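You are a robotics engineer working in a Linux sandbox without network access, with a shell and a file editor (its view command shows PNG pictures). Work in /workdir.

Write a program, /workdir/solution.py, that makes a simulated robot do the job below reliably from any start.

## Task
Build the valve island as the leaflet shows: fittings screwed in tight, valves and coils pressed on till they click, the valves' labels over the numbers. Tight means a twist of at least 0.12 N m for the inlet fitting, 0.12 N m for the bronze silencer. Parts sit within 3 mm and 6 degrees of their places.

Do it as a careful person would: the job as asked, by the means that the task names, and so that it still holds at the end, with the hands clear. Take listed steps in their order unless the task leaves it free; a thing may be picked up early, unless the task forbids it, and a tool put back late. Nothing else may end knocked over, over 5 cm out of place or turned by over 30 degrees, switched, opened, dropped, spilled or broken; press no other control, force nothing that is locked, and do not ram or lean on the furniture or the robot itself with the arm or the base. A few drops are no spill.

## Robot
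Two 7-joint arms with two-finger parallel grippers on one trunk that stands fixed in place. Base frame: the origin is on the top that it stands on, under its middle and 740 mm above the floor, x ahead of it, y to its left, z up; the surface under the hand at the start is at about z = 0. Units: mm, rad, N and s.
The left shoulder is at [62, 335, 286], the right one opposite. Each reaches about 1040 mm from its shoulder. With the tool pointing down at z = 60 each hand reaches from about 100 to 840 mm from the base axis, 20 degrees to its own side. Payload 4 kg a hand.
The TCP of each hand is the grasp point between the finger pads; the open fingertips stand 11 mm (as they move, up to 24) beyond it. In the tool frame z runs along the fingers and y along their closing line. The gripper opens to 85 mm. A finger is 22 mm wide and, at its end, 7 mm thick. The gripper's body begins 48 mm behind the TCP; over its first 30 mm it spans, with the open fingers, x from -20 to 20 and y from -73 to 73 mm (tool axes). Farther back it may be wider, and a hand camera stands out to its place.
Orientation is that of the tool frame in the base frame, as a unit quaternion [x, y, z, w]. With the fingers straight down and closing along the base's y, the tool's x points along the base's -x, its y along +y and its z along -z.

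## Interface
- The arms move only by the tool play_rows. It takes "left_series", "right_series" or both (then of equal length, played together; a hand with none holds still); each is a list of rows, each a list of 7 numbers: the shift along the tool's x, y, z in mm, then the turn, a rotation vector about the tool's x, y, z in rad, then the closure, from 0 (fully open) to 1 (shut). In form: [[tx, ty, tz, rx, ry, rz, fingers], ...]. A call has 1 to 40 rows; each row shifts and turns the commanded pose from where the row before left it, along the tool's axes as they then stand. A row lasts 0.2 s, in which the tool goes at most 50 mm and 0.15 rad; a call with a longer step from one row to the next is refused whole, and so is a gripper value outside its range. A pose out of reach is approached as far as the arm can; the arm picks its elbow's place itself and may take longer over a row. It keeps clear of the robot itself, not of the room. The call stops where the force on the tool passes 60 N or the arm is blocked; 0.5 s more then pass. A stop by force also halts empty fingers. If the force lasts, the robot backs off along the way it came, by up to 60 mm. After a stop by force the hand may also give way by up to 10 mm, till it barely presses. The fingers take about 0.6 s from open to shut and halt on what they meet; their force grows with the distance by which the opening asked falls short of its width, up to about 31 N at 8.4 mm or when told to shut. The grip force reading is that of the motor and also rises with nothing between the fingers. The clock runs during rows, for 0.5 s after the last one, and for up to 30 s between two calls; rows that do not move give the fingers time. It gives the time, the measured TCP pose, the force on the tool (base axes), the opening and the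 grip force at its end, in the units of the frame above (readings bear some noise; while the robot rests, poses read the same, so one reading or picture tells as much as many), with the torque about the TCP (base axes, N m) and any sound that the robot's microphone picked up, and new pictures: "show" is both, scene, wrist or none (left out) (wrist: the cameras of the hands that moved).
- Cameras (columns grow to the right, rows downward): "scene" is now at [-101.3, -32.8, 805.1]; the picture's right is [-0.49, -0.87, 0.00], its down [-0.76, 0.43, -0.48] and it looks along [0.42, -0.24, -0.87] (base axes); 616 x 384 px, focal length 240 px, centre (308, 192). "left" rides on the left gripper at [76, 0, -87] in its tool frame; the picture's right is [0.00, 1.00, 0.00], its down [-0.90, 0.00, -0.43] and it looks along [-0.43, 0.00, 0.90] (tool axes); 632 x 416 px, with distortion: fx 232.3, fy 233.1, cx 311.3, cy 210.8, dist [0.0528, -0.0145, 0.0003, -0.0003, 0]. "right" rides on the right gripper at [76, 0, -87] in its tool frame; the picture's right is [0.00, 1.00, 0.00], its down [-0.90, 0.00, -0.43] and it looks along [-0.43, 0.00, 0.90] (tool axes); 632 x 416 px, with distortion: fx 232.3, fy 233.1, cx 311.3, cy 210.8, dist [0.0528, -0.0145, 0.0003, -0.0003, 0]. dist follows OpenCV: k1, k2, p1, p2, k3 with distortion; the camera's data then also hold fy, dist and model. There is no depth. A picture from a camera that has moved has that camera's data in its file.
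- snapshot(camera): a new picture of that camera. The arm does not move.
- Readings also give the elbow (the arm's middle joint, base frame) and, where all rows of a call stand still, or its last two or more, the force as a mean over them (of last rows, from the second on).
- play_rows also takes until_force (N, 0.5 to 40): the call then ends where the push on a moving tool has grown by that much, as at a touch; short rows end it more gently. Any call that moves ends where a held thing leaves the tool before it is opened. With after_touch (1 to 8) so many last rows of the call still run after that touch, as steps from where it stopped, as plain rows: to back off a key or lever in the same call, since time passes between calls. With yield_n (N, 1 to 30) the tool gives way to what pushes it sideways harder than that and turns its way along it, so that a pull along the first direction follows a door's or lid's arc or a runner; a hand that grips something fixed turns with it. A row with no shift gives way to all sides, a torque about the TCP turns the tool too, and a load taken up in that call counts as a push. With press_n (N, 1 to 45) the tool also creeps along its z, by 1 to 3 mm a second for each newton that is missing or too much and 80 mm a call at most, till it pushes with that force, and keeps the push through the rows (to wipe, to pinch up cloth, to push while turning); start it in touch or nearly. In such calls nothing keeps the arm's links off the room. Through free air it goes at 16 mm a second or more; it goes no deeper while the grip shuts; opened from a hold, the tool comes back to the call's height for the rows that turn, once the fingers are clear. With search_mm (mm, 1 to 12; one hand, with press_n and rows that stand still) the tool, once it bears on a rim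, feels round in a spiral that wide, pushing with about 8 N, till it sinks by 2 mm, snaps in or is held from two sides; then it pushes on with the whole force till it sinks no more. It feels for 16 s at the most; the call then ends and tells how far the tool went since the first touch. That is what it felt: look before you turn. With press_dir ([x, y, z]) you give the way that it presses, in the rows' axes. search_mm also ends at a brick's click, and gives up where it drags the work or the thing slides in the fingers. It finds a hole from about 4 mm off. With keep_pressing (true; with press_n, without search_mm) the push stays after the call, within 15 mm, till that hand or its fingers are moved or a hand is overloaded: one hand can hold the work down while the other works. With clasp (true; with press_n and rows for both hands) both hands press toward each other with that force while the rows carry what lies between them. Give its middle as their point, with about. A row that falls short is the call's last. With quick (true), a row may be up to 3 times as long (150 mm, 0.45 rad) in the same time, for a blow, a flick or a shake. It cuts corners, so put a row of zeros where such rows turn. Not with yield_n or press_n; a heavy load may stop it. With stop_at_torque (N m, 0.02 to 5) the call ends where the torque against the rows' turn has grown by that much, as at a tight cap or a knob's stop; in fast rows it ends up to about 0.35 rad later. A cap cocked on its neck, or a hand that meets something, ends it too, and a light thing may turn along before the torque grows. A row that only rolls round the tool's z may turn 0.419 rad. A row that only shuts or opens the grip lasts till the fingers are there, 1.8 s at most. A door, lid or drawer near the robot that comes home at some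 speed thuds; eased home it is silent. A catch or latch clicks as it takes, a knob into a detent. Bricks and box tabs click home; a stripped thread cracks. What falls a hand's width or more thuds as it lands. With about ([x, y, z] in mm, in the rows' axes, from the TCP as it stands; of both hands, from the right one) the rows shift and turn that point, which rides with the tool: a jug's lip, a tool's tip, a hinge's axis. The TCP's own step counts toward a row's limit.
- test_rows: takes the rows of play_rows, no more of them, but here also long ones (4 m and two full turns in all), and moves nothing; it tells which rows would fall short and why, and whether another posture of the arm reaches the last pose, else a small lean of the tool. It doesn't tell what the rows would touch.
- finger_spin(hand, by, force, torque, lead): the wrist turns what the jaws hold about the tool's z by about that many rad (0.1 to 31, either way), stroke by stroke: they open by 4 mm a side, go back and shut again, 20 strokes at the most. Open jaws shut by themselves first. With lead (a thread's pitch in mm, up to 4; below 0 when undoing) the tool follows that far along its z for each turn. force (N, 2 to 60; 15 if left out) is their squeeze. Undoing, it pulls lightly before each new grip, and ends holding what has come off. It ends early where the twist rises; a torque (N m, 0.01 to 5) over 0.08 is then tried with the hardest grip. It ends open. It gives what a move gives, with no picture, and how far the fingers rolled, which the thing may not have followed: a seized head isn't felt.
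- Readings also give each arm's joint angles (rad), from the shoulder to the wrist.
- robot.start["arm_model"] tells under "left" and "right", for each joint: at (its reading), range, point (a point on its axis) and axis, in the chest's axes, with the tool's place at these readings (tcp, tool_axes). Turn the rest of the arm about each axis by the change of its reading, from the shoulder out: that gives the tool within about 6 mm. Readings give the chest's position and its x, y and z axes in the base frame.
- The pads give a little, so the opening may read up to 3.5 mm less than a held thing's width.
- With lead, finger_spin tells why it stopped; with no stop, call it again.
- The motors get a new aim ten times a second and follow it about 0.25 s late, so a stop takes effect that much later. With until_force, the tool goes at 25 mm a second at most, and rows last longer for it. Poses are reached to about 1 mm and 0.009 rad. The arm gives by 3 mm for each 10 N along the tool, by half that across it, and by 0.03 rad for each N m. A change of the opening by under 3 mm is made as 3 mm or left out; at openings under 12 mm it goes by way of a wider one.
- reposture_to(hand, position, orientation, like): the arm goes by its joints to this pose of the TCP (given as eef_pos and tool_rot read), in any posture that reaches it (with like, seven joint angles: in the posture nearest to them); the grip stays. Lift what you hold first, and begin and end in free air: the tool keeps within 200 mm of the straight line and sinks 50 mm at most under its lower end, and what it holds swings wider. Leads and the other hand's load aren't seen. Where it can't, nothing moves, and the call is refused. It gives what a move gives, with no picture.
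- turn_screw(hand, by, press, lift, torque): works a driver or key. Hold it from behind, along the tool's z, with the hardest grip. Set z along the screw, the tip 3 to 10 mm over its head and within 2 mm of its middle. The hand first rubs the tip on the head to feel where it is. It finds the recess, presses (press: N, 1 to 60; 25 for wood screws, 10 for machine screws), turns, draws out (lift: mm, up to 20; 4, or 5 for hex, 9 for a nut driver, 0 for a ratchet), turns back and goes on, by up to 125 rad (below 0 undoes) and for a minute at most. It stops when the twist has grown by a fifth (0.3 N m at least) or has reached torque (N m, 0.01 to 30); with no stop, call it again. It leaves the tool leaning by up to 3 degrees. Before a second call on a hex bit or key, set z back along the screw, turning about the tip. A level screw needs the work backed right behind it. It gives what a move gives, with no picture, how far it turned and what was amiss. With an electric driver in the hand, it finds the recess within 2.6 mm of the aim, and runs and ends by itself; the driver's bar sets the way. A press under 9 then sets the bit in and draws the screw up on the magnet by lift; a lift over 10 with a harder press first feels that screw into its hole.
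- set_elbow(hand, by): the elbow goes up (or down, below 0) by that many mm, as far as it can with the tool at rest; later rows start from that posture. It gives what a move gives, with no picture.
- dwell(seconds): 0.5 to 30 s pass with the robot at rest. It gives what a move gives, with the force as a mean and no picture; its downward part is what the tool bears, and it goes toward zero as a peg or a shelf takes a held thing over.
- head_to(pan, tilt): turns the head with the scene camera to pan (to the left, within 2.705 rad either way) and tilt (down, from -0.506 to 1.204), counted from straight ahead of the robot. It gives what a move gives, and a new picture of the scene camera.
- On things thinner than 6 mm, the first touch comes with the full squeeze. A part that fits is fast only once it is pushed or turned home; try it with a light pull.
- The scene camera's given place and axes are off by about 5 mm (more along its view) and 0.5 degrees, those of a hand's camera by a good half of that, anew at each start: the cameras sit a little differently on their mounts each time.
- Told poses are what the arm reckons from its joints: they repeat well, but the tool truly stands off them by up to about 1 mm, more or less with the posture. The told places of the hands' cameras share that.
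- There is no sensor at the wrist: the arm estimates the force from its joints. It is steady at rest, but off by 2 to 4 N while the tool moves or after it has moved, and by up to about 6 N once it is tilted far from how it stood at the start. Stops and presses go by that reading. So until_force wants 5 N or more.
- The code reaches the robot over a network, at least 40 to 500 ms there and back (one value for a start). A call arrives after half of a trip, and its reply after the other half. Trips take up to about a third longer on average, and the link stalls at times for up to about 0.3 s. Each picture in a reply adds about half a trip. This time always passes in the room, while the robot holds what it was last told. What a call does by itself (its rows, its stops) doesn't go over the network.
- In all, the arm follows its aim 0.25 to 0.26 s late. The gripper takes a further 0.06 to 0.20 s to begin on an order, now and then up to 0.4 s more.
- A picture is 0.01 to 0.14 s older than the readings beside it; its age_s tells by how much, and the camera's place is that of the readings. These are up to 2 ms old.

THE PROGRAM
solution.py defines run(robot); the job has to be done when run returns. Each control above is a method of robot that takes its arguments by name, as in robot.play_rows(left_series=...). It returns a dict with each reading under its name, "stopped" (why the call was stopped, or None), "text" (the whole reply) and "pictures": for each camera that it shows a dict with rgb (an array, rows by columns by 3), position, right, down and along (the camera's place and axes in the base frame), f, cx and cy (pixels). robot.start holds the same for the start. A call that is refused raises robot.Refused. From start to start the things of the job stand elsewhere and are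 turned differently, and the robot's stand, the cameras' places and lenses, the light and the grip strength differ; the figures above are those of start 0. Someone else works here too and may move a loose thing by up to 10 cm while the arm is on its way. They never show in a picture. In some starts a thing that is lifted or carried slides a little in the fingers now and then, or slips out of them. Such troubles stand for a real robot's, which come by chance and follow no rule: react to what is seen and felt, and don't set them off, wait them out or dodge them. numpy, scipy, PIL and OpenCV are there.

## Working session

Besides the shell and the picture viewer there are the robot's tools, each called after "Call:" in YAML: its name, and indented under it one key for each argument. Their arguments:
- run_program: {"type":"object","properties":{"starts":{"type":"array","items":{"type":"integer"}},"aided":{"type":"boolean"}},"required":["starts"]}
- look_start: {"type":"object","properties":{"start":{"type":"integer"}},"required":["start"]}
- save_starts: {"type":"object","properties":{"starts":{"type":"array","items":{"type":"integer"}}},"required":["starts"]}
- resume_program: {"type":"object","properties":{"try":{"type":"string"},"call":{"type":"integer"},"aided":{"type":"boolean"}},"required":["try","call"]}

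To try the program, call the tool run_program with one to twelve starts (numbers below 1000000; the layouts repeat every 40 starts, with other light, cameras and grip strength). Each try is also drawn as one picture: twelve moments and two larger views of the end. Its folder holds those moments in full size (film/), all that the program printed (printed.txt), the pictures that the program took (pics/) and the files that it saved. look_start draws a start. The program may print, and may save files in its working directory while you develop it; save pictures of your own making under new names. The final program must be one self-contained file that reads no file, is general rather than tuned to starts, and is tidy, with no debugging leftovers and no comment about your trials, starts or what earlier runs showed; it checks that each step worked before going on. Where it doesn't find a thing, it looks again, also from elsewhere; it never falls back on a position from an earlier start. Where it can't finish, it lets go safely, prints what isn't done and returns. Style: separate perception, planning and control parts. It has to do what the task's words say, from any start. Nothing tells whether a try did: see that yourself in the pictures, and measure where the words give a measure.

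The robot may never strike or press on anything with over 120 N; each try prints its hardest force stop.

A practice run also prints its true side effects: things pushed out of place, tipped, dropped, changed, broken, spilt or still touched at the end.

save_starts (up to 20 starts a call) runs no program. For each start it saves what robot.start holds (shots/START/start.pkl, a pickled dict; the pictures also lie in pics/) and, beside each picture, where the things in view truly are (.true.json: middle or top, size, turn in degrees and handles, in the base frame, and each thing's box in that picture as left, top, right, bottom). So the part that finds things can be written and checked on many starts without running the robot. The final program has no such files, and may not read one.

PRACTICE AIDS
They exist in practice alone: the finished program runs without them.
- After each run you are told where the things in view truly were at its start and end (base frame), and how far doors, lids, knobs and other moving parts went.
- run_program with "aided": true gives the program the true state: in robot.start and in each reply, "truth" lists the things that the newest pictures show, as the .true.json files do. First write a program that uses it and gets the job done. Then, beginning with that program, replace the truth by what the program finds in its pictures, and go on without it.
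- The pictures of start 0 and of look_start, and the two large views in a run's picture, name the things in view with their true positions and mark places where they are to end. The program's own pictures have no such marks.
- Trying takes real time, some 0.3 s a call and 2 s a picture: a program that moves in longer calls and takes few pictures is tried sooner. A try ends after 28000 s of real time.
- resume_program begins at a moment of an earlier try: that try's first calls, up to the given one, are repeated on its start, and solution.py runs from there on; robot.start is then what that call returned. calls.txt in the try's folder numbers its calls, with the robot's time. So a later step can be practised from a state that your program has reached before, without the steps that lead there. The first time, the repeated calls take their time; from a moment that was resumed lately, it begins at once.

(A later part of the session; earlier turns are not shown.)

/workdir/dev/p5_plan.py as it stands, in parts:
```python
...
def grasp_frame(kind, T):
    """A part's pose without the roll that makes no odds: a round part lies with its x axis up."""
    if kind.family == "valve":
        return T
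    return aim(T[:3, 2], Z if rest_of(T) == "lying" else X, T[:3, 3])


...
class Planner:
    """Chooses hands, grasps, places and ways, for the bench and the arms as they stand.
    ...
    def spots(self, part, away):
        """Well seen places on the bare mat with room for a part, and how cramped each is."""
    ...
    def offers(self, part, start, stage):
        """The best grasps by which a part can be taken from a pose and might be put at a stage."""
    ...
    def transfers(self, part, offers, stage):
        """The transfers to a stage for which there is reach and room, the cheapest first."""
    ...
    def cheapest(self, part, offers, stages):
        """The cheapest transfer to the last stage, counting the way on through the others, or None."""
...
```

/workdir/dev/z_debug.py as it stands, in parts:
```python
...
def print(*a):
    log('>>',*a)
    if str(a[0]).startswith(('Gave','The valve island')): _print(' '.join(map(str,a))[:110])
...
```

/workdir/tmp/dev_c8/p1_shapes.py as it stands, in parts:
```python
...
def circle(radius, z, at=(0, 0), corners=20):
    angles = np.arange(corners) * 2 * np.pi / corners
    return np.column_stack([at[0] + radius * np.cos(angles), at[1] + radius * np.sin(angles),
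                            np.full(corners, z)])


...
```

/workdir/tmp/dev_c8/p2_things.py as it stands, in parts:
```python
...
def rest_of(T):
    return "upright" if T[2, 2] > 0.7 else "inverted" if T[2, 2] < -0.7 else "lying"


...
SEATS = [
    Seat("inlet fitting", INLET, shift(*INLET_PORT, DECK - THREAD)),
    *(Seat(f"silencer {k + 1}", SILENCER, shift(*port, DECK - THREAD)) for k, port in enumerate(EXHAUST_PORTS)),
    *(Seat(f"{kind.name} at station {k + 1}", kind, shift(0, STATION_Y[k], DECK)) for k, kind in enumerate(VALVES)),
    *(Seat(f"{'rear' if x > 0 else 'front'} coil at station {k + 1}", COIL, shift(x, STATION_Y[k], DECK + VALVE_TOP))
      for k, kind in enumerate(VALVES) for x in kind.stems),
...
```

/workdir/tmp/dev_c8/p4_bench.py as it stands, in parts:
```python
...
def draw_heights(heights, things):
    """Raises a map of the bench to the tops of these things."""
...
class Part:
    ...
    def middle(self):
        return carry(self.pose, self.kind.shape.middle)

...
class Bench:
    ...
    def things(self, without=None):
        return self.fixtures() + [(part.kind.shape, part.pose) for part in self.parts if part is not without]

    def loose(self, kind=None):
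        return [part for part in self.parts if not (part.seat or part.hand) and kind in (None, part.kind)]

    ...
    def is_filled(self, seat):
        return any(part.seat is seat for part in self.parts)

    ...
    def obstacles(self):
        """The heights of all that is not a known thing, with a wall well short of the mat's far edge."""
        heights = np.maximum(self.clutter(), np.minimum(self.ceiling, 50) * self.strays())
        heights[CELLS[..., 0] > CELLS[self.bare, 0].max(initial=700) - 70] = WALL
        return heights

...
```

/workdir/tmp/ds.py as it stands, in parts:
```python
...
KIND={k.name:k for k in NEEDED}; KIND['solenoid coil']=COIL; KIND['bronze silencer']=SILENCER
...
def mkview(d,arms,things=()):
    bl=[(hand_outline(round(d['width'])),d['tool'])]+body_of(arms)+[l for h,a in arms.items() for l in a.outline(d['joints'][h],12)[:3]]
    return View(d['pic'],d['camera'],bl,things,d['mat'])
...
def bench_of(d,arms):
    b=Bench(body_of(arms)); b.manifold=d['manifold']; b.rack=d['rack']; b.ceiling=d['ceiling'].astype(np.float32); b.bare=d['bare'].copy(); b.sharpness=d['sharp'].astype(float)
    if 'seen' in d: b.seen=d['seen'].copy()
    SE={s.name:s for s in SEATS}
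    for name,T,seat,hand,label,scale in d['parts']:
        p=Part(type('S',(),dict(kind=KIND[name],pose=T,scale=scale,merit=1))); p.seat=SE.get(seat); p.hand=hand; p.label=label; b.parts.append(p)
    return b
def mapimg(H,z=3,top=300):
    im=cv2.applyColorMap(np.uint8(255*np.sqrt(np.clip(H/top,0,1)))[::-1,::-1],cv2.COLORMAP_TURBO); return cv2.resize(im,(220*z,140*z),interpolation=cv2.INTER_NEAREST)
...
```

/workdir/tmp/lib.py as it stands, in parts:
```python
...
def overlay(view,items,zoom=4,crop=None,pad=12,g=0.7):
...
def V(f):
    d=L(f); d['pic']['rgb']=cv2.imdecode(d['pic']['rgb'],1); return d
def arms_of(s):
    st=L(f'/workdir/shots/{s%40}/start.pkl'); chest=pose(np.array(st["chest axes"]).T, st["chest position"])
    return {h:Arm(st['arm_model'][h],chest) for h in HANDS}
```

View /workdir/tmp/o.png

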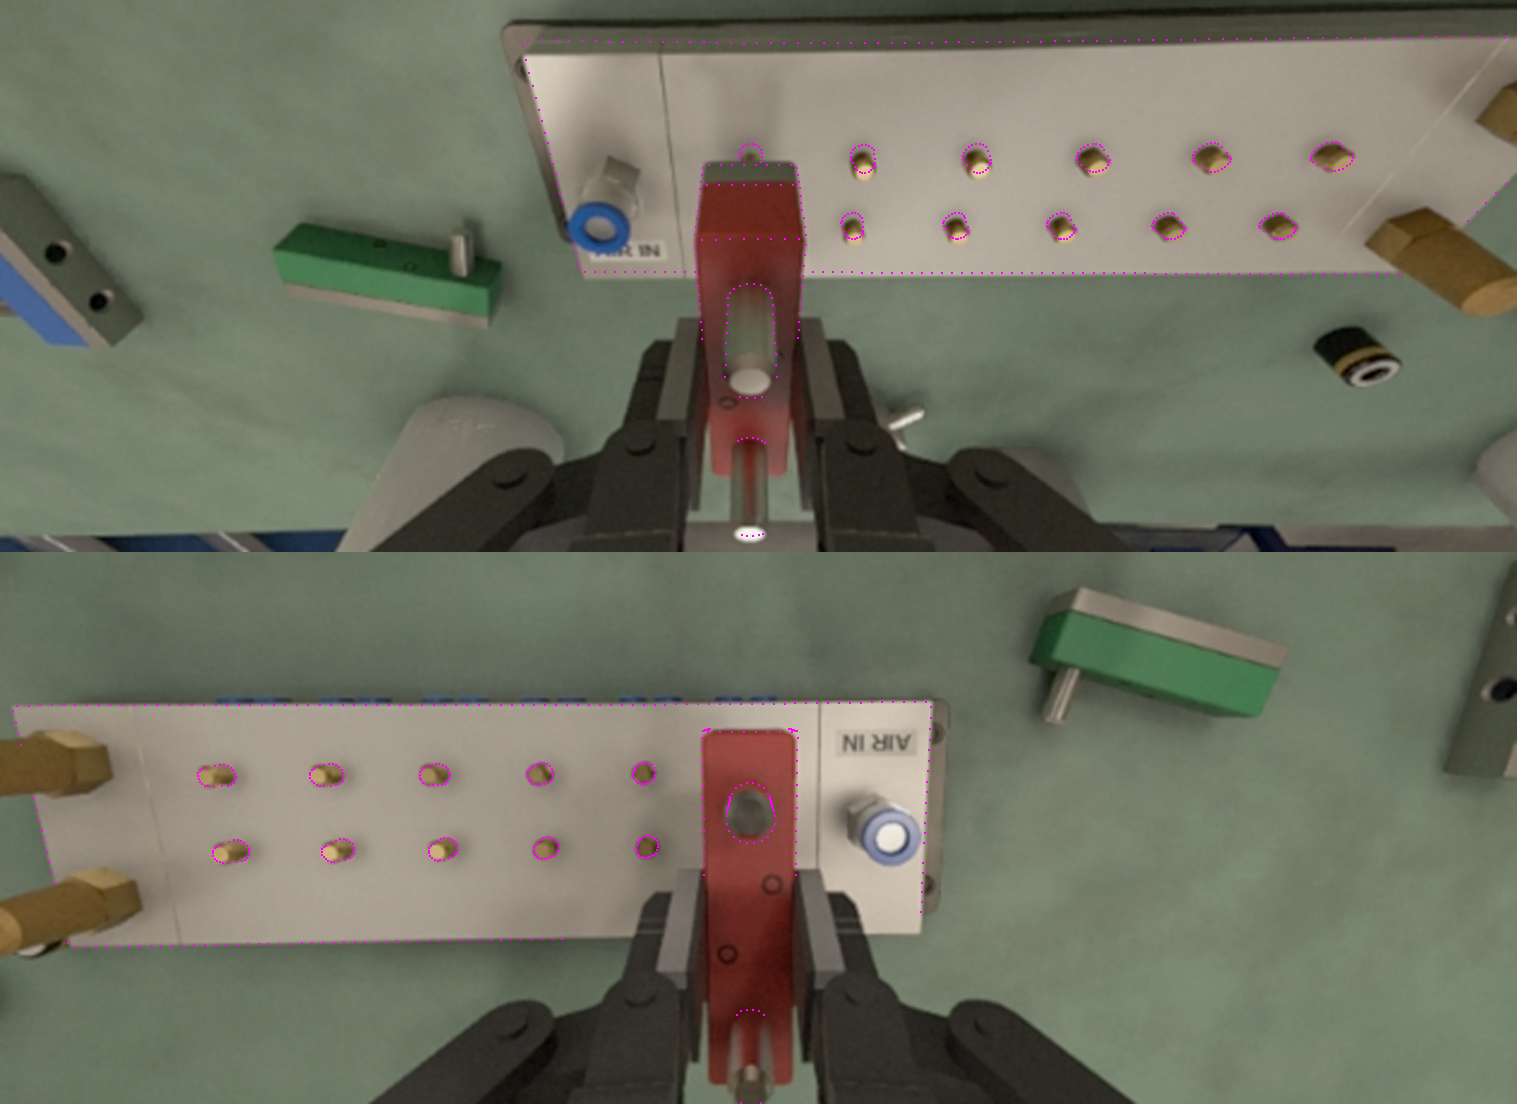

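```bash
cd /workdir && grep -n -E "TAKE|PUT|>>|in hand|SEARCH|FALLEN|HEMMED|found|forget" runs/032_start127/log.txt | tail -75 | head -40 | cut -c1-230; ls runs/032_start127/v*.pkl | tail -30 | tr '\n' ' '
```

```text
695:PUT green valve [ 265.7 -487.1   30. ] z[0.0, 0.0, 1.0] x0 tool [ 274.3 -487.1   69.6] z[-0.26, -0.0, -0.97] x0 green valve at station 5
705:>> The green valve at station 5 is fitted.
706:TAKE orange valve [  78.3 -120.6   10. ] z[-0.18, 0.98, 0.0] x10 right tool [  89.5 -105.4   27.8] z[-0.7, -0.13, -0.71] x10 w 26 16 -> lying [ 215. -722.   10.] label 2.5 cpu 170
720:    in hand [-1.3  0.1  0.6] tip -0 paint 0.51 edge 0.73 share 0.82
722:PUT orange valve [ 215. -722.   10.] z[0.0, 1.0, 0.0] x0 tool [ 229.8 -708.9   27.6] z[-0.71, -0.0, -0.71] x0 None
730:TAKE orange valve [ 214.  -721.7   10. ] z[0.0, 1.0, 0.0] x-0 right tool [ 240.1 -671.9   33.4] z[-0.0, -0.42, -0.91] x90 w 9 7 -> upright [ 215. -705.    0.] label 2.5 cpu 175
742:    in hand [-1.3 -0.3  1.1] tip 0 paint 0.80 edge 0.43 share 0.54
744:PUT orange valve [ 215. -705.    0.] z[0.0, 0.0, 1.0] x-60 tool [ 207.1 -740.    51.4] z[0.78, 0.45, -0.42] x30 None
752:TAKE orange valve [ 213.8 -705.4    0. ] z[0.0, 0.0, 1.0] x-59 right tool [ 216.9 -710.5   38.3] z[-0.13, 0.22, -0.97] x-59 w 20 16 -> seat [ 265.4 -524.9   30. ] label 1.5 cpu 179
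763:    in hand [-1.6 -0.   0.8] tip -0 paint 0.75 edge 0.51 share 1.00
765:PUT orange valve [ 266.1 -525.2   30. ] z[0.0, 0.0, 1.0] x0 tool [ 273.3 -525.2   68.8] z[-0.26, -0.0, -0.97] x0 orange valve at station 6
775:>> The orange valve at station 6 is fitted.
776:TAKE coil [ 328.3 -532.5    0. ] z[0.0, 0.0, 1.0] x-36 right tool [ 334.2 -532.5   32. ] z[-0.26, 0.0, -0.97] x0 w 22 16 -> seat [ 291.3 -334.9   56. ] label inf cpu 182
787:    in hand [0.  0.  0.1] tip -0 paint 0.89 edge 0.68 share 1.00
789:PUT coil [ 291.4 -335.    56. ] z[0.0, 0.0, 1.0] x-0 tool [ 297.2 -335.    88.5] z[-0.26, 0.0, -0.97] x-0 rear coil at station 1
799:>> The rear coil at station 1 is fitted.
800:TAKE coil [ 352. -584.    0.] z[0.0, 0.0, 1.0] x41 right tool [ 357.9 -584.    32. ] z[-0.26, 0.0, -0.97] x0 w 22 16 -> seat [ 239.3 -334.9   56. ] label inf cpu 184
812:    in hand [-0.3 -0.  -1. ] tip -0 paint 0.93 edge 0.63 share 1.00
814:PUT coil [ 239.7 -335.1   56. ] z[0.0, 0.0, 1.0] x-0 tool [ 245.5 -335.1   87. ] z[-0.26, 0.0, -0.97] x-0 front coil at station 1
825:>> The front coil at station 1 is fitted.
826:TAKE coil [ 135.3 -611.     0. ] z[0.0, 0.0, 1.0] x-40 right tool [ 138.3 -616.1   32. ] z[-0.13, 0.22, -0.97] x-60 w 22 16 -> seat [ 291.3 -372.9   56. ] label inf cpu 186
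837:    in hand [-0.1 -0.  -0.5] tip -0 paint 0.89 edge 0.62 share 1.00
839:PUT coil [ 291.7 -372.9   56. ] z[0.0, 0.0, 1.0] x30 tool [ 297.2 -376.1   87.4] z[-0.22, 0.13, -0.97] x-30 rear coil at station 2
849:>> The rear coil at station 2 is fitted.
850:TAKE coil [ 326.7 -702.2    0. ] z[0.0, 0.0, 1.0] x58 right tool [ 331.8 -705.1   32. ] z[-0.22, 0.13, -0.97] x-30 w 22 16 -> seat [ 291.4 -410.9   56. ] label inf cpu 188
860:    in hand [-0.2  0.  -0.6] tip -0 paint 0.90 edge 0.61 share 1.00
862:PUT coil [ 291.6 -411.8   56. ] z[0.0, 0.0, 1.0] x-0 tool [ 297.  -414.9   87.2] z[-0.22, 0.13, -0.97] x-30 rear coil at station 3
873:>> The rear coil at station 3 is fitted.
874:TAKE coil [  85.8 -671.9    0. ] z[0.0, 0.0, 1.0] x4 right tool [  91.  -674.8   32. ] z[-0.22, 0.13, -0.97] x-30 w 22 16 -> seat [ 239.4 -410.9   56. ] label inf cpu 190
884:    in hand [1.2 0.1 4.1] tip -0 paint 0.90 edge 0.54 share 1.00
886:PUT coil [ 239.8 -411.2   56. ] z[0.0, 0.0, 1.0] x-0 tool [ 245.  -414.    92.2] z[-0.22, 0.13, -0.97] x-30 front coil at station 3
896:>> The front coil at station 3 is fitted.
897:TAKE coil [ 328.2 -819.7    0. ] z[0.0, 0.0, 1.0] x2 right tool [ 325.3 -824.8   32. ] z[0.13, 0.22, -0.97] x-120 w 22 16 -> seat [ 291.4 -448.9   56. ] label inf cpu 192
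907:    in hand [-0.2 -0.  -0.7] tip -0 paint 0.89 edge 0.67 share 1.00
909:PUT coil [ 291.4 -449.5   56. ] z[0.0, 0.0, 1.0] x90 tool [ 296.8 -452.6   87.5] z[-0.22, 0.13, -0.97] x-30 rear coil at station 4
919:>> The rear coil at station 4 is fitted.
920:TAKE coil [ 592.3 -656.6    0. ] z[0.0, 0.0, 1.0] x-3 right tool [ 589.3 -661.7   32. ] z[0.13, 0.22, -0.97] x-120 w 22 16 -> seat [ 291.4 -486.9   56. ] label inf cpu 195
929:>> Setback: the right hand fell short: stopped in row 4 (right hand): the held thing left the tool; the commanded pose is now the measured one
930:    forget coil [ 589.5 -659.4   86.5]
934:    found [('coil', 'i', [539.0, -661.0], 0.38)] doubted []
runs/032_start127/v0860.pkl runs/032_start127/v0861.pkl runs/032_start127/v0864.pkl runs/032_start127/v0865.pkl runs/032_start127/v0868.pkl runs/032_start127/v0869.pkl runs/032_start127/v0872.pkl runs/032_start127/v0873.pkl runs/032_start127/v0876.pkl runs/032_start127/v0877.pkl runs/032_start127/v0880.pkl runs/032_start127/v0881.pkl runs/032_start127/v0884.pkl runs/032_start127/v0885.pkl runs/032_start127/v0888.pkl runs/032_start127/v0889.pkl runs/032_start127/v0892.pkl runs/032_start127/v0893.pkl runs/032_start127/v0896.pkl runs/032_start127/v0897.pkl runs/032_start127/v0900.pkl runs/032_start127/v0901.pkl runs/032_start127/v0904.pkl runs/032_start127/v0905.pkl runs/032_start127/v0908.pkl runs/032_start127/v0909.pkl runs/032_start127/v0912.pkl runs/032_start127/v0913.pkl runs/032_start127/v0916.pkl runs/032_start127/v0917.pkl 
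```

```bash
cd /workdir && grep -n -E "TAKE|PUT|>>|in hand|SEARCH|FALLEN|HEMMED|found|forget" runs/032_start79/log.txt | head -120 | cut -c1-230
```

```text
11:    found [('coil', 'u', [200.0, -100.0], 0.69), ('coil', 'u', [240.0, -205.0], 0.68), ('coil', 'u', [428.0, -32.0], 0.64), ('coil', 'u', [163.0, 35.0], 0.63), ('coil', 'u', [341.0, 139.0], 0.63), ('coil', 'u', [365.0, 22.0], 0
14:    found [('coil', 'u', [119.0, 134.0], 0.87), ('red valve', 'l', [145.0, 233.0], 0.65)] doubted []
17:    found [('coil', 'u', [509.0, -184.0], 0.59)] doubted []
21:    found [('white valve', 'l', [228.0, 407.0], 0.67), ('green valve', 'l', [460.0, 459.0], 0.59)] doubted []
27:    found [('silencer', 'l', [343.0, -393.0], 0.57)] doubted []
30:    found [('coil', 'u', [13.0, -187.0], 0.81)] doubted []
32:TAKE inlet fitting [ 153.4 -149.8   11.5] z[-0.29, 0.96, 0.0] x-163 right tool [ 141.1 -109.4   32.2] z[0.12, -0.4, -0.91] x107 w 19 16 -> upright [ 430.4 -163.     4. ] label inf cpu 29
45:    in hand [-0.1  0.1 -0.4] tip -0 paint 0.57 edge 0.60 share 1.00
47:PUT inlet fitting [ 429.7 -163.6    4. ] z[0.0, 0.0, 1.0] x-60 tool [ 439.3 -180.4   46.2] z[-0.45, 0.79, -0.42] x120 None
56:TAKE inlet fitting [ 430.3 -162.1    4. ] z[0.0, 0.0, 1.0] x-33 right tool [ 430.3 -162.1   39.2] z[0.0, 0.0, -1.0] x150 w 23 16 -> seat [265.2 213.1  22. ] label inf cpu 33
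67:    in hand [-0.2 -0.2 -0.9] tip 0 paint 0.63 edge 0.48 share 1.00
69:PUT inlet fitting [264.1 212.7  22. ] z[0.0, 0.0, 1.0] x-0 tool [264. 213.  56.] z[0.0, -0.0, -1.0] x150 inlet fitting
87:>> The inlet fitting is fitted.
88:TAKE silencer [372.6  92.4  13.9] z[0.33, -0.93, -0.12] x31 right tool [383.3  62.7  27.8] z[-0.18, 0.5, -0.85] x-70 w 23 16 -> upright [ 430.3 -218.     4. ] label inf cpu 39
102:    in hand [-0.   0.1 -0.1] tip 0 paint 0.78 edge 0.41 share 1.00
104:PUT silencer [ 430.6 -217.3    4. ] z[0.0, 0.0, 1.0] x90 tool [ 430.8 -199.8   33.8] z[-0.0, -0.91, -0.42] x-90 None
111:TAKE silencer [ 429.2 -216.6    4. ] z[0.0, 0.0, 1.0] x114 right tool [ 429.2 -216.6   39.2] z[0.0, 0.0, -1.0] x-90 w 23 16 -> seat [289.4 -73.   22. ] label inf cpu 44
123:    in hand [-0.   0.1 -0.1] tip -0 paint 0.71 edge 0.51 share 1.00
125:PUT silencer [288.4 -72.1  22. ] z[0.0, 0.0, 1.0] x60 tool [288.6 -72.1  57.1] z[0.0, -0.0, -1.0] x-30 silencer 1
143:>> The silencer 1 is fitted.
144:TAKE silencer [ 322.  -384.3   13.9] z[0.95, -0.28, -0.12] x88 right tool [ 354.8 -394.1   27. ] z[-0.64, 0.19, -0.74] x-17 w 23 16 -> upright [ 430.3 -218.     4. ] label inf cpu 48
156:    in hand [-0. -0. -0.] tip -0 paint 0.74 edge 0.41 share 1.00
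158:PUT silencer [ 430.4 -217.4    4. ] z[0.0, 0.0, 1.0] x90 tool [ 430.4 -200.2   36.4] z[0.0, -0.82, -0.57] x-90 None
166:TAKE silencer [ 429.7 -217.     4. ] z[0.0, 0.0, 1.0] x114 right tool [ 429.7 -217.    39.2] z[0.0, 0.0, -1.0] x-90 w 23 16 -> seat [239.4 -72.9  22. ] label inf cpu 50
175:>> Setback: the right hand fell short: stopped in row 4 (right hand): the held thing left the tool; the commanded pose is now the measured one
176:    forget silencer [ 429.6 -217.2   82.9]
179:SEARCH silencer
204:    FALLEN silencer [264.6 -14.9  45. ] []
209:    FALLEN silencer [265.  155.1  45. ] []
214:    found [('silencer', 'l', [446.0, -189.0], 0.32)] doubted []
215:SEARCH silencer
216:TAKE silencer [ 458.1 -206.9   13.9] z[-0.54, 0.84, -0.12] x-120 right tool [ 464.9 -217.4   39. ] z[-0.17, 0.26, -0.95] x-57 w 12 7 -> lying [ 342.2 -194.9   13.9] label inf cpu 95
225:    found [] doubted [('silencer', [446.0, -189.0])]
226:    forget silencer [ 446.5 -188.7   11.3]
227:>> Setback: the silencer is not where it was
229:SEARCH silencer
247:    found [('silencer', 'l', [443.0, -210.0], 0.65)] doubted []
248:SEARCH silencer
249:TAKE silencer [ 453.9 -228.6   13.9] z[-0.51, 0.85, -0.12] x-123 right tool [ 460.3 -239.3   39. ] z[-0.16, 0.27, -0.95] x-59 w 12 7 -> lying [ 352.2 -194.9   13.9] label inf cpu 106
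253:    found [] doubted [('silencer', [443.0, -210.0])]
254:    forget silencer [ 442.8 -210.    11.3]
255:>> Setback: the silencer is not where it was
257:SEARCH silencer
274:    FALLEN silencer [264.6 -14.9  45. ] []
279:    FALLEN silencer [265.  155.1  45. ] []
285:    FALLEN silencer [ 430.3 -218.     4. ] []
342:    found [] doubted [('coil', [429.0, -33.0]), ('coil', [364.0, 22.0])]
347:    found [] doubted [('coil', [429.0, -33.0]), ('coil', [364.0, 22.0])]
353:    found [] doubted [('coil', [509.0, -184.0])]
368:    found [] doubted [('coil', [429.0, -33.0]), ('coil', [364.0, 22.0]), ('coil', [509.0, -184.0])]
371:    found [] doubted [('coil', [429.0, -33.0]), ('coil', [364.0, 22.0]), ('coil', [509.0, -184.0])]
384:    found [] doubted [('coil', [364.0, 22.0])]
411:    found [] doubted [('coil', [429.0, -33.0]), ('coil', [364.0, 22.0]), ('coil', [509.0, -184.0])]
445:SEARCH silencer
448:    found [] doubted [('coil', [509.0, -184.0])]
457:    found [('coil', 'u', [369.0, -83.0], 0.69), ('coil', 'u', [346.0, 8.0], 0.4)] doubted [('coil', [429.0, -33.0]), ('coil', [364.0, 22.0]), ('coil', [509.0, -184.0])]
460:    found [] doubted [('coil', [429.0, -33.0]), ('coil', [364.0, 22.0])]
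477:    forget coil [364.5  22.   11. ]
478:    found [] doubted [('coil', [429.0, -33.0])]
481:    found [] doubted [('coil', [240.0, -205.0]), ('coil', [429.0, -33.0]), ('coil', [509.0, -184.0]), ('coil', [369.0, -83.0]), ('coil', [344.0, 5.0])]
493:    found [] doubted [('coil', [344.0, 5.0])]
498:    found [('coil', 'u', [459.0, -251.0], 0.48)] doubted [('coil', [429.0, -33.0]), ('coil', [509.0, -184.0]), ('coil', [344.0, 5.0])]
505:    found [] doubted [('coil', [509.0, -184.0])]
508:    found [] doubted [('coil', [429.0, -33.0]), ('coil', [344.0, 5.0])]
511:    found [('coil', 'i', [418.0, -206.0], 0.18)] doubted [('coil', [429.0, -33.0])]
512:    FALLEN silencer [264.6 -14.9  45. ] []
515:    found [] doubted [('coil', [429.0, -33.0]), ('coil', [334.0, 16.0])]
518:    FALLEN silencer [265.  155.1  45. ] []
521:    found [] doubted [('coil', [429.0, -33.0]), ('coil', [509.0, -184.0])]
524:    found [('coil', 'u', [342.0, 31.0], 0.64), ('silencer', 'l', [446.0, -189.0], 0.3)] doubted [('coil', [429.0, -33.0]), ('coil', [509.0, -184.0]), ('coil', [334.0, 16.0])]
525:SEARCH coil
526:SEARCH silencer
527:TAKE silencer [ 457.3 -207.6   13.9] z[-0.5, 0.86, -0.12] x-106 right tool [ 463.6 -218.4   39. ] z[-0.16, 0.27, -0.95] x120 w 12 7 -> lying [ 342.2 -194.9   13.9] label inf cpu 294
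536:    found [] doubted [('coil', [509.0, -184.0])]
537:>> Setback: the silencer wants another grasp
539:    found [] doubted [('coil', [509.0, -184.0])]
540:TAKE coil [ 461.6 -250.9    0. ] z[0.0, 0.0, 1.0] x-15 right tool [ 461.6 -250.9   36.2] z[0.0, 0.0, -1.0] x180 w 22 7 -> upright [ 595. -415.    0.] label inf cpu 298
544:    forget coil [428.5 -32.8  11. ]
552:    in hand [ 0.  -0.   0.1] tip 0 paint 0.91 edge 0.82 share 1.00
554:PUT coil [ 595. -415.    0.] z[0.0, 0.0, 1.0] x-60 tool [ 595.  -415.    36.6] z[0.0, -0.0, -1.0] x120 None
561:SEARCH coil
562:TAKE coil [ 509.  -183.7    0. ] z[0.0, 0.0, 1.0] x7 right tool [ 509.  -183.7   31.2] z[0.0, 0.0, -1.0] x150 w 22 16 -> upright [ 515. -395.    0.] label inf cpu 303
566:    found [] doubted [('coil', [509.0, -184.0]), ('coil', [424.0, -217.0])]
567:    forget coil [ 509.  -183.7   11. ]
568:>> Setback: the coil is not where it was
571:SEARCH coil
575:>> Setback: no silencer can be brought to its seat
579:>> Setback: no silencer can be brought to its seat
583:>> Setback: no silencer can be brought to its seat
587:>> Setback: no silencer can be brought to its seat
591:>> Setback: no silencer can be brought to its seat
595:>> Setback: no silencer can be brought to its seat
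599:>> Setback: no silencer can be brought to its seat
603:>> Setback: no silencer can be brought to its seat
607:>> Setback: no silencer can be brought to its seat
611:>> Setback: no silencer can be brought to its seat
615:>> Setback: no silencer can be brought to its seat
619:>> Setback: no silencer can be brought to its seat
623:>> Setback: no silencer can be brought to its seat
627:>> Setback: no silencer can be brought to its seat
631:>> Setback: no silencer can be brought to its seat
635:>> Setback: no silencer can be brought to its seat
639:>> Setback: no silencer can be brought to its seat
641:>> Gave up: too many setbacks with the silencer 2
645:>> Not done: silencer 2, red valve at station 1, white valve at station 2, blue valve at station 3, yellow valve at station 4, green valve at station 5, orange valve at station 6, rear coil at station 1, front coil at station 
```

```bash
cd /workdir && sed -n 929,950p runs/032_start127/log.txt | cut -c1-200; cat > tmp/k3.py <<'EOF'
import sys; sys.path.insert(0,'tmp')
from ds import *
run=sys.argv[1]; arms=arms_of(int(run.split('start')[1]))
ims=[]
for n in sys.argv[2:]:
    d=V(f'{run}/v{int(n):04d}.pkl'); b=bench_of(d,arms); v=mkview(d,arms,b.things())
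    print(n,[(t['name'][:8],t['centre'],t['yaw'],t.get('tilt')) for t in d['truth'] or [] if t['centre'][2]<35 or 'leaf' in t['name']])
    print('   B',[(p.kind.name,rest_of(p.pose),p.middle.round().tolist()) for p in b.loose()])
    ims.append(overlay(v,[(p.kind.shape,p.pose) for p in b.loose()],zoom=1.2,crop=(0,0,632,416)))
while len(ims)%2: ims.append(ims[0]*0)
cv2.imwrite('tmp/o.png',np.vstack([np.hstack(ims[k:k+2]) for k in range(0,len(ims),2)]))
EOF
export OMP_NUM_THREADS=1; ls runs/032_start127/v08[1-3]*; python3 tmp/k3.py runs/032_start127 916 917
```

```text
>> Setback: the right hand fell short: stopped in row 4 (right hand): the held thing left the tool; the commanded pose is now the measured one
    forget coil [ 589.5 -659.4   86.5]
  779 1842 play r [ 588.2 -661.9   97.2] w 15.9 F [-1.1, -1.2, 1.7]
  780 1843 play r [ 581.5 -673.4  146. ] w 15.9 F [-0.7, -0.6, 0.7]
  781 view r [ 533.9 -754.6  209.1] cpu 196
    found [('coil', 'i', [539.0, -661.0], 0.38)] doubted []
SEARCH coil
TAKE coil [ 491.5 -830.4    0. ] z[0.0, 0.0, 1.0] x-63 right tool [ 486.4 -833.4   32. ] z[0.22, 0.13, -0.97] x-150 w 22 16 -> seat [ 291.4 -486.9   56. ] label inf cpu 197
  783 1846 play r [ 581.9 -673.1  145.8] w 38.1 F [-0.7, -0.7, 0.5]
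  784 1848 repo r [ 471.6 -841.8   94.9] w 38.1 F [-1.8, -0.4, 1.3]
  785 view r [ 389.8 -888.4  157.8] cpu 197
  786 1850 play r [ 476.4 -839.3   79.1] w 38.1 F [-0.8, -0.3, 1.5]
  787 1854 play r [ 487.3 -832.6   32.3] w 38.1 F [-1.1, -1.3, 2.0] {'until_force': 7}
  788 1855 play r [ 487.1 -832.7   32.2] w 21.9 F [-1.7, -1.0, 2.7]
  789 1856 play r [ 486.9 -832.7   97. ] w 21.9 F [-1.1, -0.4, -0.8]
  790 1861 repo r [ 294.  -492.3  153.3] w 21.9 F [-0.2, -0.4, 1.8]
  791 view r [ 340.  -574.5  216.2] cpu 198
    in hand [-0.2 -0.  -0.6] tip -0 paint 0.90 edge 0.64 share 1.00
    place off [ 0.5 -0.4  0. ]
PUT coil [ 291.9 -487.3   56. ] z[0.0, 0.0, 1.0] x90 tool [ 294.7 -492.2   87.6] z[-0.13, 0.22, -0.97] x-60 rear coil at station 5
  792 1863 play r [ 294.2 -492.3  140.4] w 21.9 F [0.0, -0.8, 2.0]
  793 1864 play r [ 294.3 -492.4  122.7] w 21.9 F [-0.7, -0.9, 0.6]
runs/032_start127/v0811.pkl
runs/032_start127/v0820.pkl
runs/032_start127/v0824.pkl
runs/032_start127/v0825.pkl
runs/032_start127/v0828.pkl
runs/032_start127/v0829.pkl
runs/032_start127/v0832.pkl
runs/032_start127/v0833.pkl
runs/032_start127/v0836.pkl
runs/032_start127/v0837.pkl
916 [('solenoid', [538.0, -660.0, 11.0], 128.0, 180)]
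   B [('coil', 'inverted', [539.0, -660.0, 11.0])]
917 [('solenoid', [538.0, -660.0, 11.0], 128.0, 180)]
   B [('coil', 'inverted', [539.0, -660.0, 11.0])]
```

View /workdir/tmp/o.png

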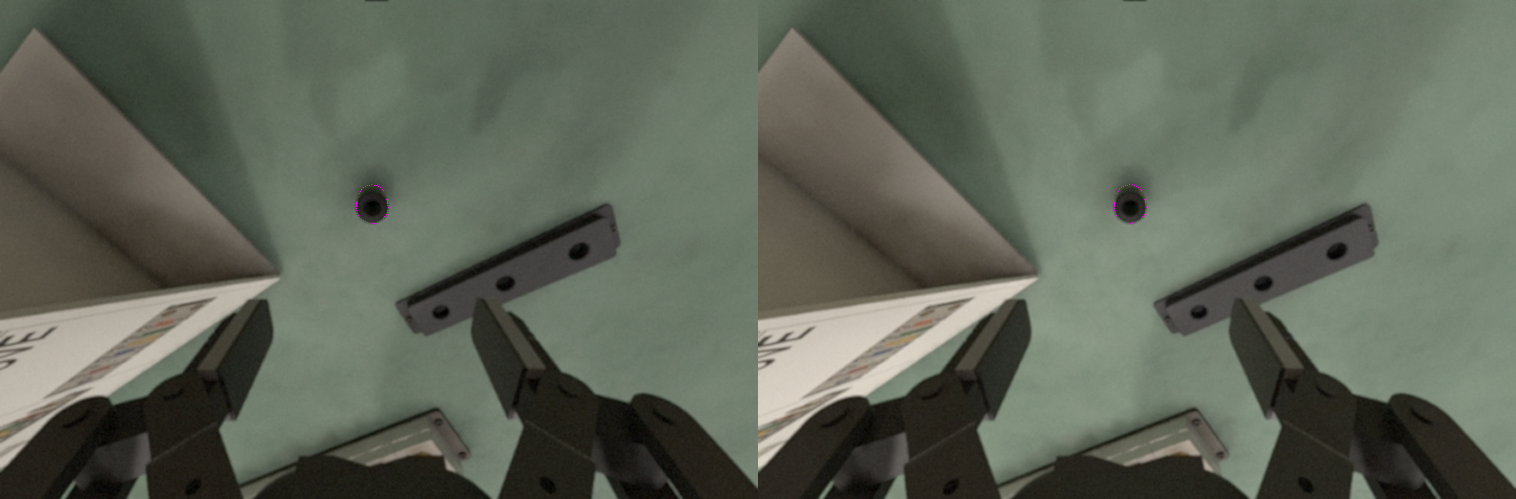

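```bash
cd /workdir && cat > tmp/k4.py <<'EOF'
import sys; sys.path.insert(0,'tmp')
from ds import *
run=sys.argv[1]; arms=arms_of(int(run.split('start')[1]))
d=V(f'{run}/v{int(sys.argv[2]):04d}.pkl'); b=bench_of(d,arms); kind=KIND[sys.argv[3]]
P=Planner(arms,b,d['joints'],d['hand'])
part=b.loose(kind)[0]; seat=[s for s in SEATS if s.kind is kind and not b.is_filled(s)][0]
stages=P.stages(part,seat)
print([ (bool(s.seat),len(s.places),rest_of(s.places[0])) for s in stages])
for k,s in enumerate(stages):
    t=time.time(); o=P.offers(part,part.pose,s); print(k,len(o),[(round(x.cost,1),x.hand,x.grasp.gap,(grasp_frame(kind,part.pose)@x.grasp.tool)[:3,2].round(2).tolist()) for x in o])
    print('   transfers',sum(1 for _ in islice(P.transfers(part,o,s),50)),P.cheapest(part,o,stages[:k+1]) is not None,time.time()-t)
H=draw_heights(b.obstacles(),b.things()+b.robot_body)
im=mapimg(H,5)
for spot,_ in P.spots(part,0): cv2.circle(im,(int((1100-spot[1])/2),int((1000-spot[0])/2)),4,(255,255,255),-1)
cv2.imwrite('tmp/o.png',im)
EOF
export OMP_NUM_THREADS=1; python3 tmp/k4.py runs/032_start127 917 coil
```

```text
[(True, 12, 'upright'), (False, 240, 'upright'), (False, 240, 'lying')]
0 0 []
   transfers 0 False 0.015747785568237305
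1 0 []
   transfers 0 False 0.0007410049438476562
2 0 []
   transfers 0 False 0.04089665412902832
```

View /workdir/tmp/o.png

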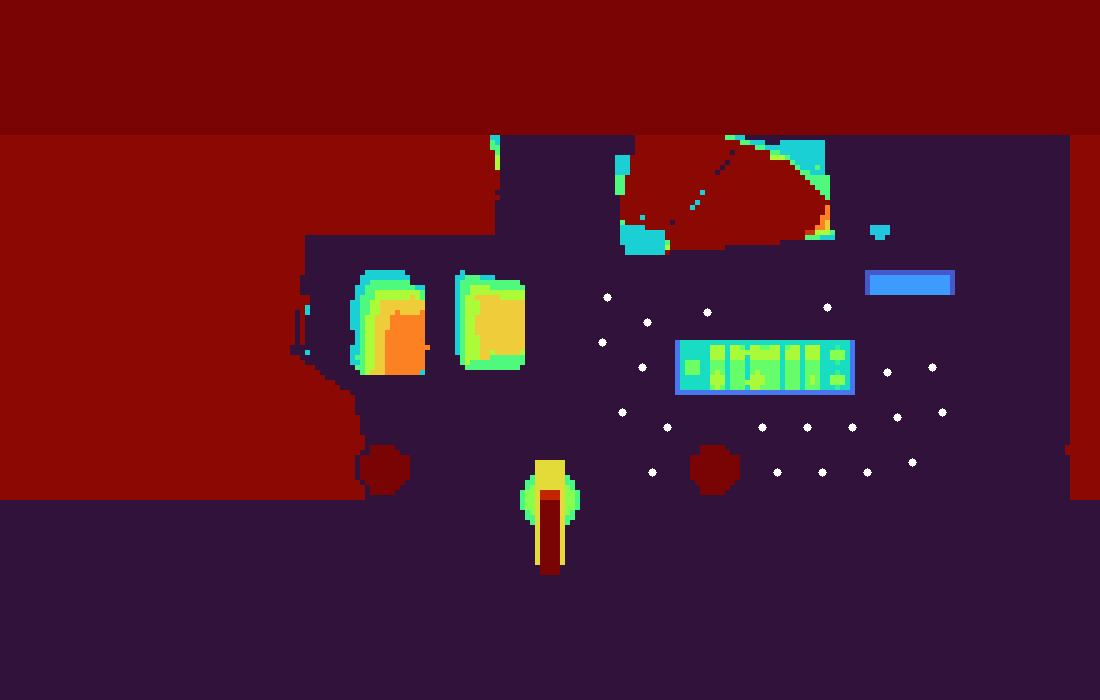

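```bash
cd /workdir && sed -n 166,216p runs/032_start79/log.txt | cut -c1-220; echo ...; sed -n 283,350p runs/032_start79/log.txt | cut -c1-220
```

```text
TAKE silencer [ 429.7 -217.     4. ] z[0.0, 0.0, 1.0] x114 right tool [ 429.7 -217.    39.2] z[0.0, 0.0, -1.0] x-90 w 23 16 -> seat [239.4 -72.9  22. ] label inf cpu 50
  141 582 play r [ 430.2 -146.9   71.5] w 39.2 F [-2.5, 0.5, 0.8]
  142 584 play r [ 430.4 -146.1  161.9] w 39.2 F [-0.6, 0.3, 2.4]
  143 587 repo r [ 429.3 -216.8  104.4] w 39.2 F [1.8, -0.1, -2.7]
  144 view r [ 427.1 -293.8  195.8] cpu 50
  145 590 play r [ 430.3 -216.7   87.1] w 39.2 F [1.7, 0.5, -0.6]
  146 593 play r [ 430.1 -216.8   38.6] w 39.2 F [1.0, -1.4, -1.6] {'until_force': 7}
  147 595 play r [ 430.3 -216.7   39. ] w 22.7 F [1.0, -1.1, -1.3]
  148 597 play r [ 429.6 -217.3  104.6] w 0.0 F [2.3, 0.7, -2.4] stopped in row 4 (right hand): the held thing left the tool; the commanded pose is now the measured one
>> Setback: the right hand fell short: stopped in row 4 (right hand): the held thing left the tool; the commanded pose is now the measured one
    forget silencer [ 429.6 -217.2   82.9]
  149 598 play r [ 429.6 -217.3  104.5] w 16.0 F [2.4, 0.7, -2.5]
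  150 view r [ 427.4 -294.3  195.9] cpu 51
SEARCH silencer
  152 603 repo r [ 434.9 -159.8  212.4] w 16.0 F [1.5, -2.4, -1.9]
  153 605 play r [ 434.9 -160.2  212. ] w 84.8 F [1.4, -2.5, -1.8]
  154 view r [ 432.8 -237.2  303.4] cpu 52
  155 608 play r [ 434.6 -160.2  301.8] w 84.8 F [0.7, -1.1, 0.6]
  156 612 repo r [ 298.1 -616.1  333.6] w 84.8 F [2.8, -1.2, -1.1]
  157 616 repo r [-128.1 -601.1  359.9] w 84.8 F [1.0, 0.3, -1.9]
  158 620 repo l [149.6 604.3 212.2] w 85.1 F [0.4, -0.2, 2.3]
  159 view l [ 75.4 602.8 301.3] cpu 53
  160 623 play l [149.6 604.4 302.5] w 85.1 F [0.7, 0.6, 0.6]
  161 628 repo l [376.5 333.9 240.9] w 85.1 F [1.0, 0.3, 1.2]
  162 632 repo l [171.3  19.7 179.7] w 85.1 F [2.3, 0.9, 1.1]
  163 637 repo l [ 429.8 -222.6  212.2] w 85.1 F [0.2, 1.1, 0.2]
  164 view l [ 493.9 -184.2  300.9] cpu 54
  165 641 repo l [ 360.7 -274.7  201.8] w 85.1 F [1.9, 1.5, 1.6]
  166 view l [ 400.1 -272.9  310.9] cpu 56
  167 645 repo l [ 253.8 -268.7  172.5] w 85.1 F [1.0, 1.1, 0.4]
  168 648 repo l [ 169.3 -291.9  210.9] w 85.1 F [0.8, 0.9, -1.1]
  169 view l [ 265.5 -234.8  241.4] cpu 56
  170 653 repo l [ 449.6 -143.3  201.6] w 85.1 F [1.4, 1.5, 1.3]
  171 view l [ 483.9 -161.2  310.9] cpu 57
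  172 656 repo l [250.   -6.4 169.8] w 85.1 F [0.9, 0.4, 0.2]
  173 view l [315.1 -41.7 259.1] cpu 57
  174 661 repo l [278.5   8.6 168.2] w 85.1 F [0.6, 0.7, 0.8]
  175 view l [327.4  96.3 226.2] cpu 58
    FALLEN silencer [264.6 -14.9  45. ] []
  176 681 repo l [256.5 141.1 169.8] w 85.1 F [1.4, 0.2, 1.0]
  177 view l [292.4 206.3 258.8] cpu 74
  178 690 repo l [288.7 141.9 167.8] w 85.1 F [0.1, 0.9, -0.4]
  179 view l [376.3  93.3 226.2] cpu 76
    FALLEN silencer [265.  155.1  45. ] []
  180 709 repo l [ 421.8 -203.9  128.5] w 85.1 F [0.4, 2.1, 0.5]
  181 view l [ 460.7 -267.   217.7] cpu 91
  182 716 repo l [ 406.5 -232.2  126.5] w 85.1 F [0.5, 0.1, 1.4]
  183 view l [ 320.7 -283.9  185. ] cpu 92
    found [('silencer', 'l', [446.0, -189.0], 0.32)] doubted []
SEARCH silencer
TAKE silencer [ 458.1 -206.9   13.9] z[-0.54, 0.84, -0.12] x-120 right tool [ 464.9 -217.4   39. ] z[-0.17, 0.26, -0.95] x-57 w 12 7 -> lying [ 342.2 -194.9   13.9] label inf cpu 95
...
  239 902 play r [ 457.3 -218.2  126.5] w 84.8 F [1.0, 1.3, -1.4]
  240 view r [ 560.6 -220.4  186.6] cpu 167
    FALLEN silencer [ 430.3 -218.     4. ] []
  241 910 play r [ 457.2 -218.2  217.4] w 84.8 F [2.1, 0.6, -2.2]
  242 914 repo r [171.9 -19.9 179.6] w 84.8 F [1.9, -1.4, -1.4]
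  243 919 repo r [451.  344.7 172.1] w 84.8 F [0.9, -2.5, -2.1]
  244 view r [350.  289.  203.5] cpu 172
  245 924 repo r [370.  252.1 212. ] w 84.8 F [2.0, -1.2, -1.6]
  246 view r [302.2 215.9 303.6] cpu 173
  247 931 repo r [171.  -19.6 180.2] w 84.8 F [3.6, -1.0, -1.3]
  248 934 repo r [  0.1 152.  211.4] w 84.8 F [1.8, -1.7, -2.6]
  249 view r [-67.7 115.8 303. ] cpu 174
  250 936 play r [  0.4 152.2 251.6] w 84.8 F [0.7, -2.0, -1.7]
  251 940 repo r [396.5 -31.2 285.7] w 84.8 F [-0.2, 0.9, -1.2]
  252 944 repo r [ 459.8 -428.9  315. ] w 84.8 F [1.3, -2.1, -2.8]
  253 947 repo r [ 190.9 -677.9  339.3] w 84.8 F [2.6, 0.8, -1.1]
  254 951 repo r [-128.5 -600.8  359.7] w 84.8 F [1.3, -1.5, -1.3]
  255 954 repo l [247.6 768.2 352.9] w 85.1 F [0.2, 1.7, 1.0]
  256 957 repo l [650.5 462.  302.1] w 85.1 F [0.5, 1.4, 0.7]
  257 959 play l [650.2 462.2 211.7] w 85.1 F [0.0, 1.9, 1.1]
  258 view l [587.1 423.9 301.1] cpu 175
  259 962 play l [650.3 461.9 302.1] w 85.1 F [1.3, 1.5, -0.6]
  260 967 repo l [222.9 708.3 355. ] w 85.1 F [1.6, 0.9, 0.4]
  261 972 repo l [-42.3 489.2 358. ] w 85.1 F [0.6, 0.9, 1.7]
  262 974 play l [-41.8 488.6 198. ] w 85.1 F [2.0, 1.1, 0.9]
  263 view l [-92.9 574.9 256.3] cpu 176
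  264 978 repo l [-128.2  600.9  360.4] w 85.1 F [1.4, 0.0, 0.0]
  265 982 repo r [ -29.6 -454.7  202. ] w 84.8 F [-1.6, -2.1, -1.9]
  266 view r [  11.6 -456.2  314.2] cpu 176
  267 986 repo r [ -31.5 -677.9  360.2] w 84.8 F [0.7, 0.7, -1.9]
  268 990 repo r [ 319.4 -739.3  384.2] w 84.8 F [1.0, -0.3, 0.5]
  269 993 repo r [ 632.1 -439.4  371.8] w 84.8 F [2.6, 0.0, -1.8]
  270 996 play r [ 632.2 -440.3  211.8] w 84.8 F [0.4, -0.6, 0.1]
  271 view r [ 595.9 -372.7  303.4] cpu 177
  272 1001 repo r [ 329.2 -140.2  179.7] w 84.8 F [2.1, -1.1, -2.4]
  273 1005 repo r [396.6 250.  201.6] w 84.8 F [1.8, -1.3, -2.4]
  274 view r [377.9 286.6 313.8] cpu 178
  275 1009 repo r [340.4 198.2 212.6] w 84.8 F [1.8, -1.9, -3.4]
  276 view r [275.4 238.8 304.3] cpu 179
  277 1014 repo r [340.5 384.7 171.3] w 84.8 F [1.2, -2.9, -1.8]
  278 view r [239.6 329.  203. ] cpu 180
  279 1019 repo r [ 353.6 -122.9  360.5] w 84.8 F [1.8, -0.5, 0.1]
  280 1024 repo r [ 304.7 -573.2  359.8] w 84.8 F [1.5, -1.1, -2.5]
  281 1028 repo r [-127.8 -601.3  359.8] w 84.8 F [2.7, -1.0, -1.2]
  282 1031 repo l [-14.1 620.  211.4] w 85.1 F [0.7, 0.8, 0.8]
  283 view l [-15.1 694.5 300.3] cpu 182
  284 1038 repo l [320.3 324.6 211.7] w 85.1 F [0.3, 1.2, 0.6]
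  285 view l [394.6 326.3 300.7] cpu 182
  286 1044 repo l [179.3 198.1 197.6] w 85.1 F [0.6, 0.5, 0.3]
  287 view l [267.1 149.4 255.7] cpu 184
  288 1049 repo l [428.3 303.3 277.9] w 85.1 F [-0.4, 0.4, -0.6]
  289 1052 repo l [470.1 633.  372.1] w 85.1 F [0.2, 0.8, 0.6]
  290 1054 play l [469.9 632.2 211. ] w 85.1 F [-0.4, 1.4, 0.1]
  291 view l [535.  596.4 300.1] cpu 185
  292 1057 play l [469.5 631.8 251.8] w 85.1 F [0.0, 0.6, -0.1]
  293 1065 repo l [621.4 349.5 210.6] w 85.1 F [1.6, 1.5, 2.0]
  294 view l [564.6 445.7 241.7] cpu 185
  295 1070 repo l [337.8 139.3 211.5] w 85.1 F [0.1, 0.5, 0.6]
  296 view l [373.9 204.3 300.5] cpu 186
    found [] doubted [('coil', [429.0, -33.0]), ('coil', [364.0, 22.0])]
  297 1075 play l [336.6 140.5 372.4] w 85.1 F [0.0, 0.6, -0.3]
  298 1079 repo l [622.6  90.4 301.9] w 85.1 F [-0.3, 0.6, 0.9]
  299 1080 play l [622.6  89.5 211.7] w 85.1 F [0.2, 0.5, 0.4]
  300 view l [584.1 153.  300.8] cpu 188
    found [] doubted [('coil', [429.0, -33.0]), ('coil', [364.0, 22.0])]
  301 1086 repo l [424.9 260.7 211.5] w 85.1 F [0.2, -0.9, 0.3]
  302 view l [423.5 335.3 300.3] cpu 189
  303 1091 repo l [644.8  48.8 262.2] w 85.1 F [0.8, 0.3, 1.5]
```

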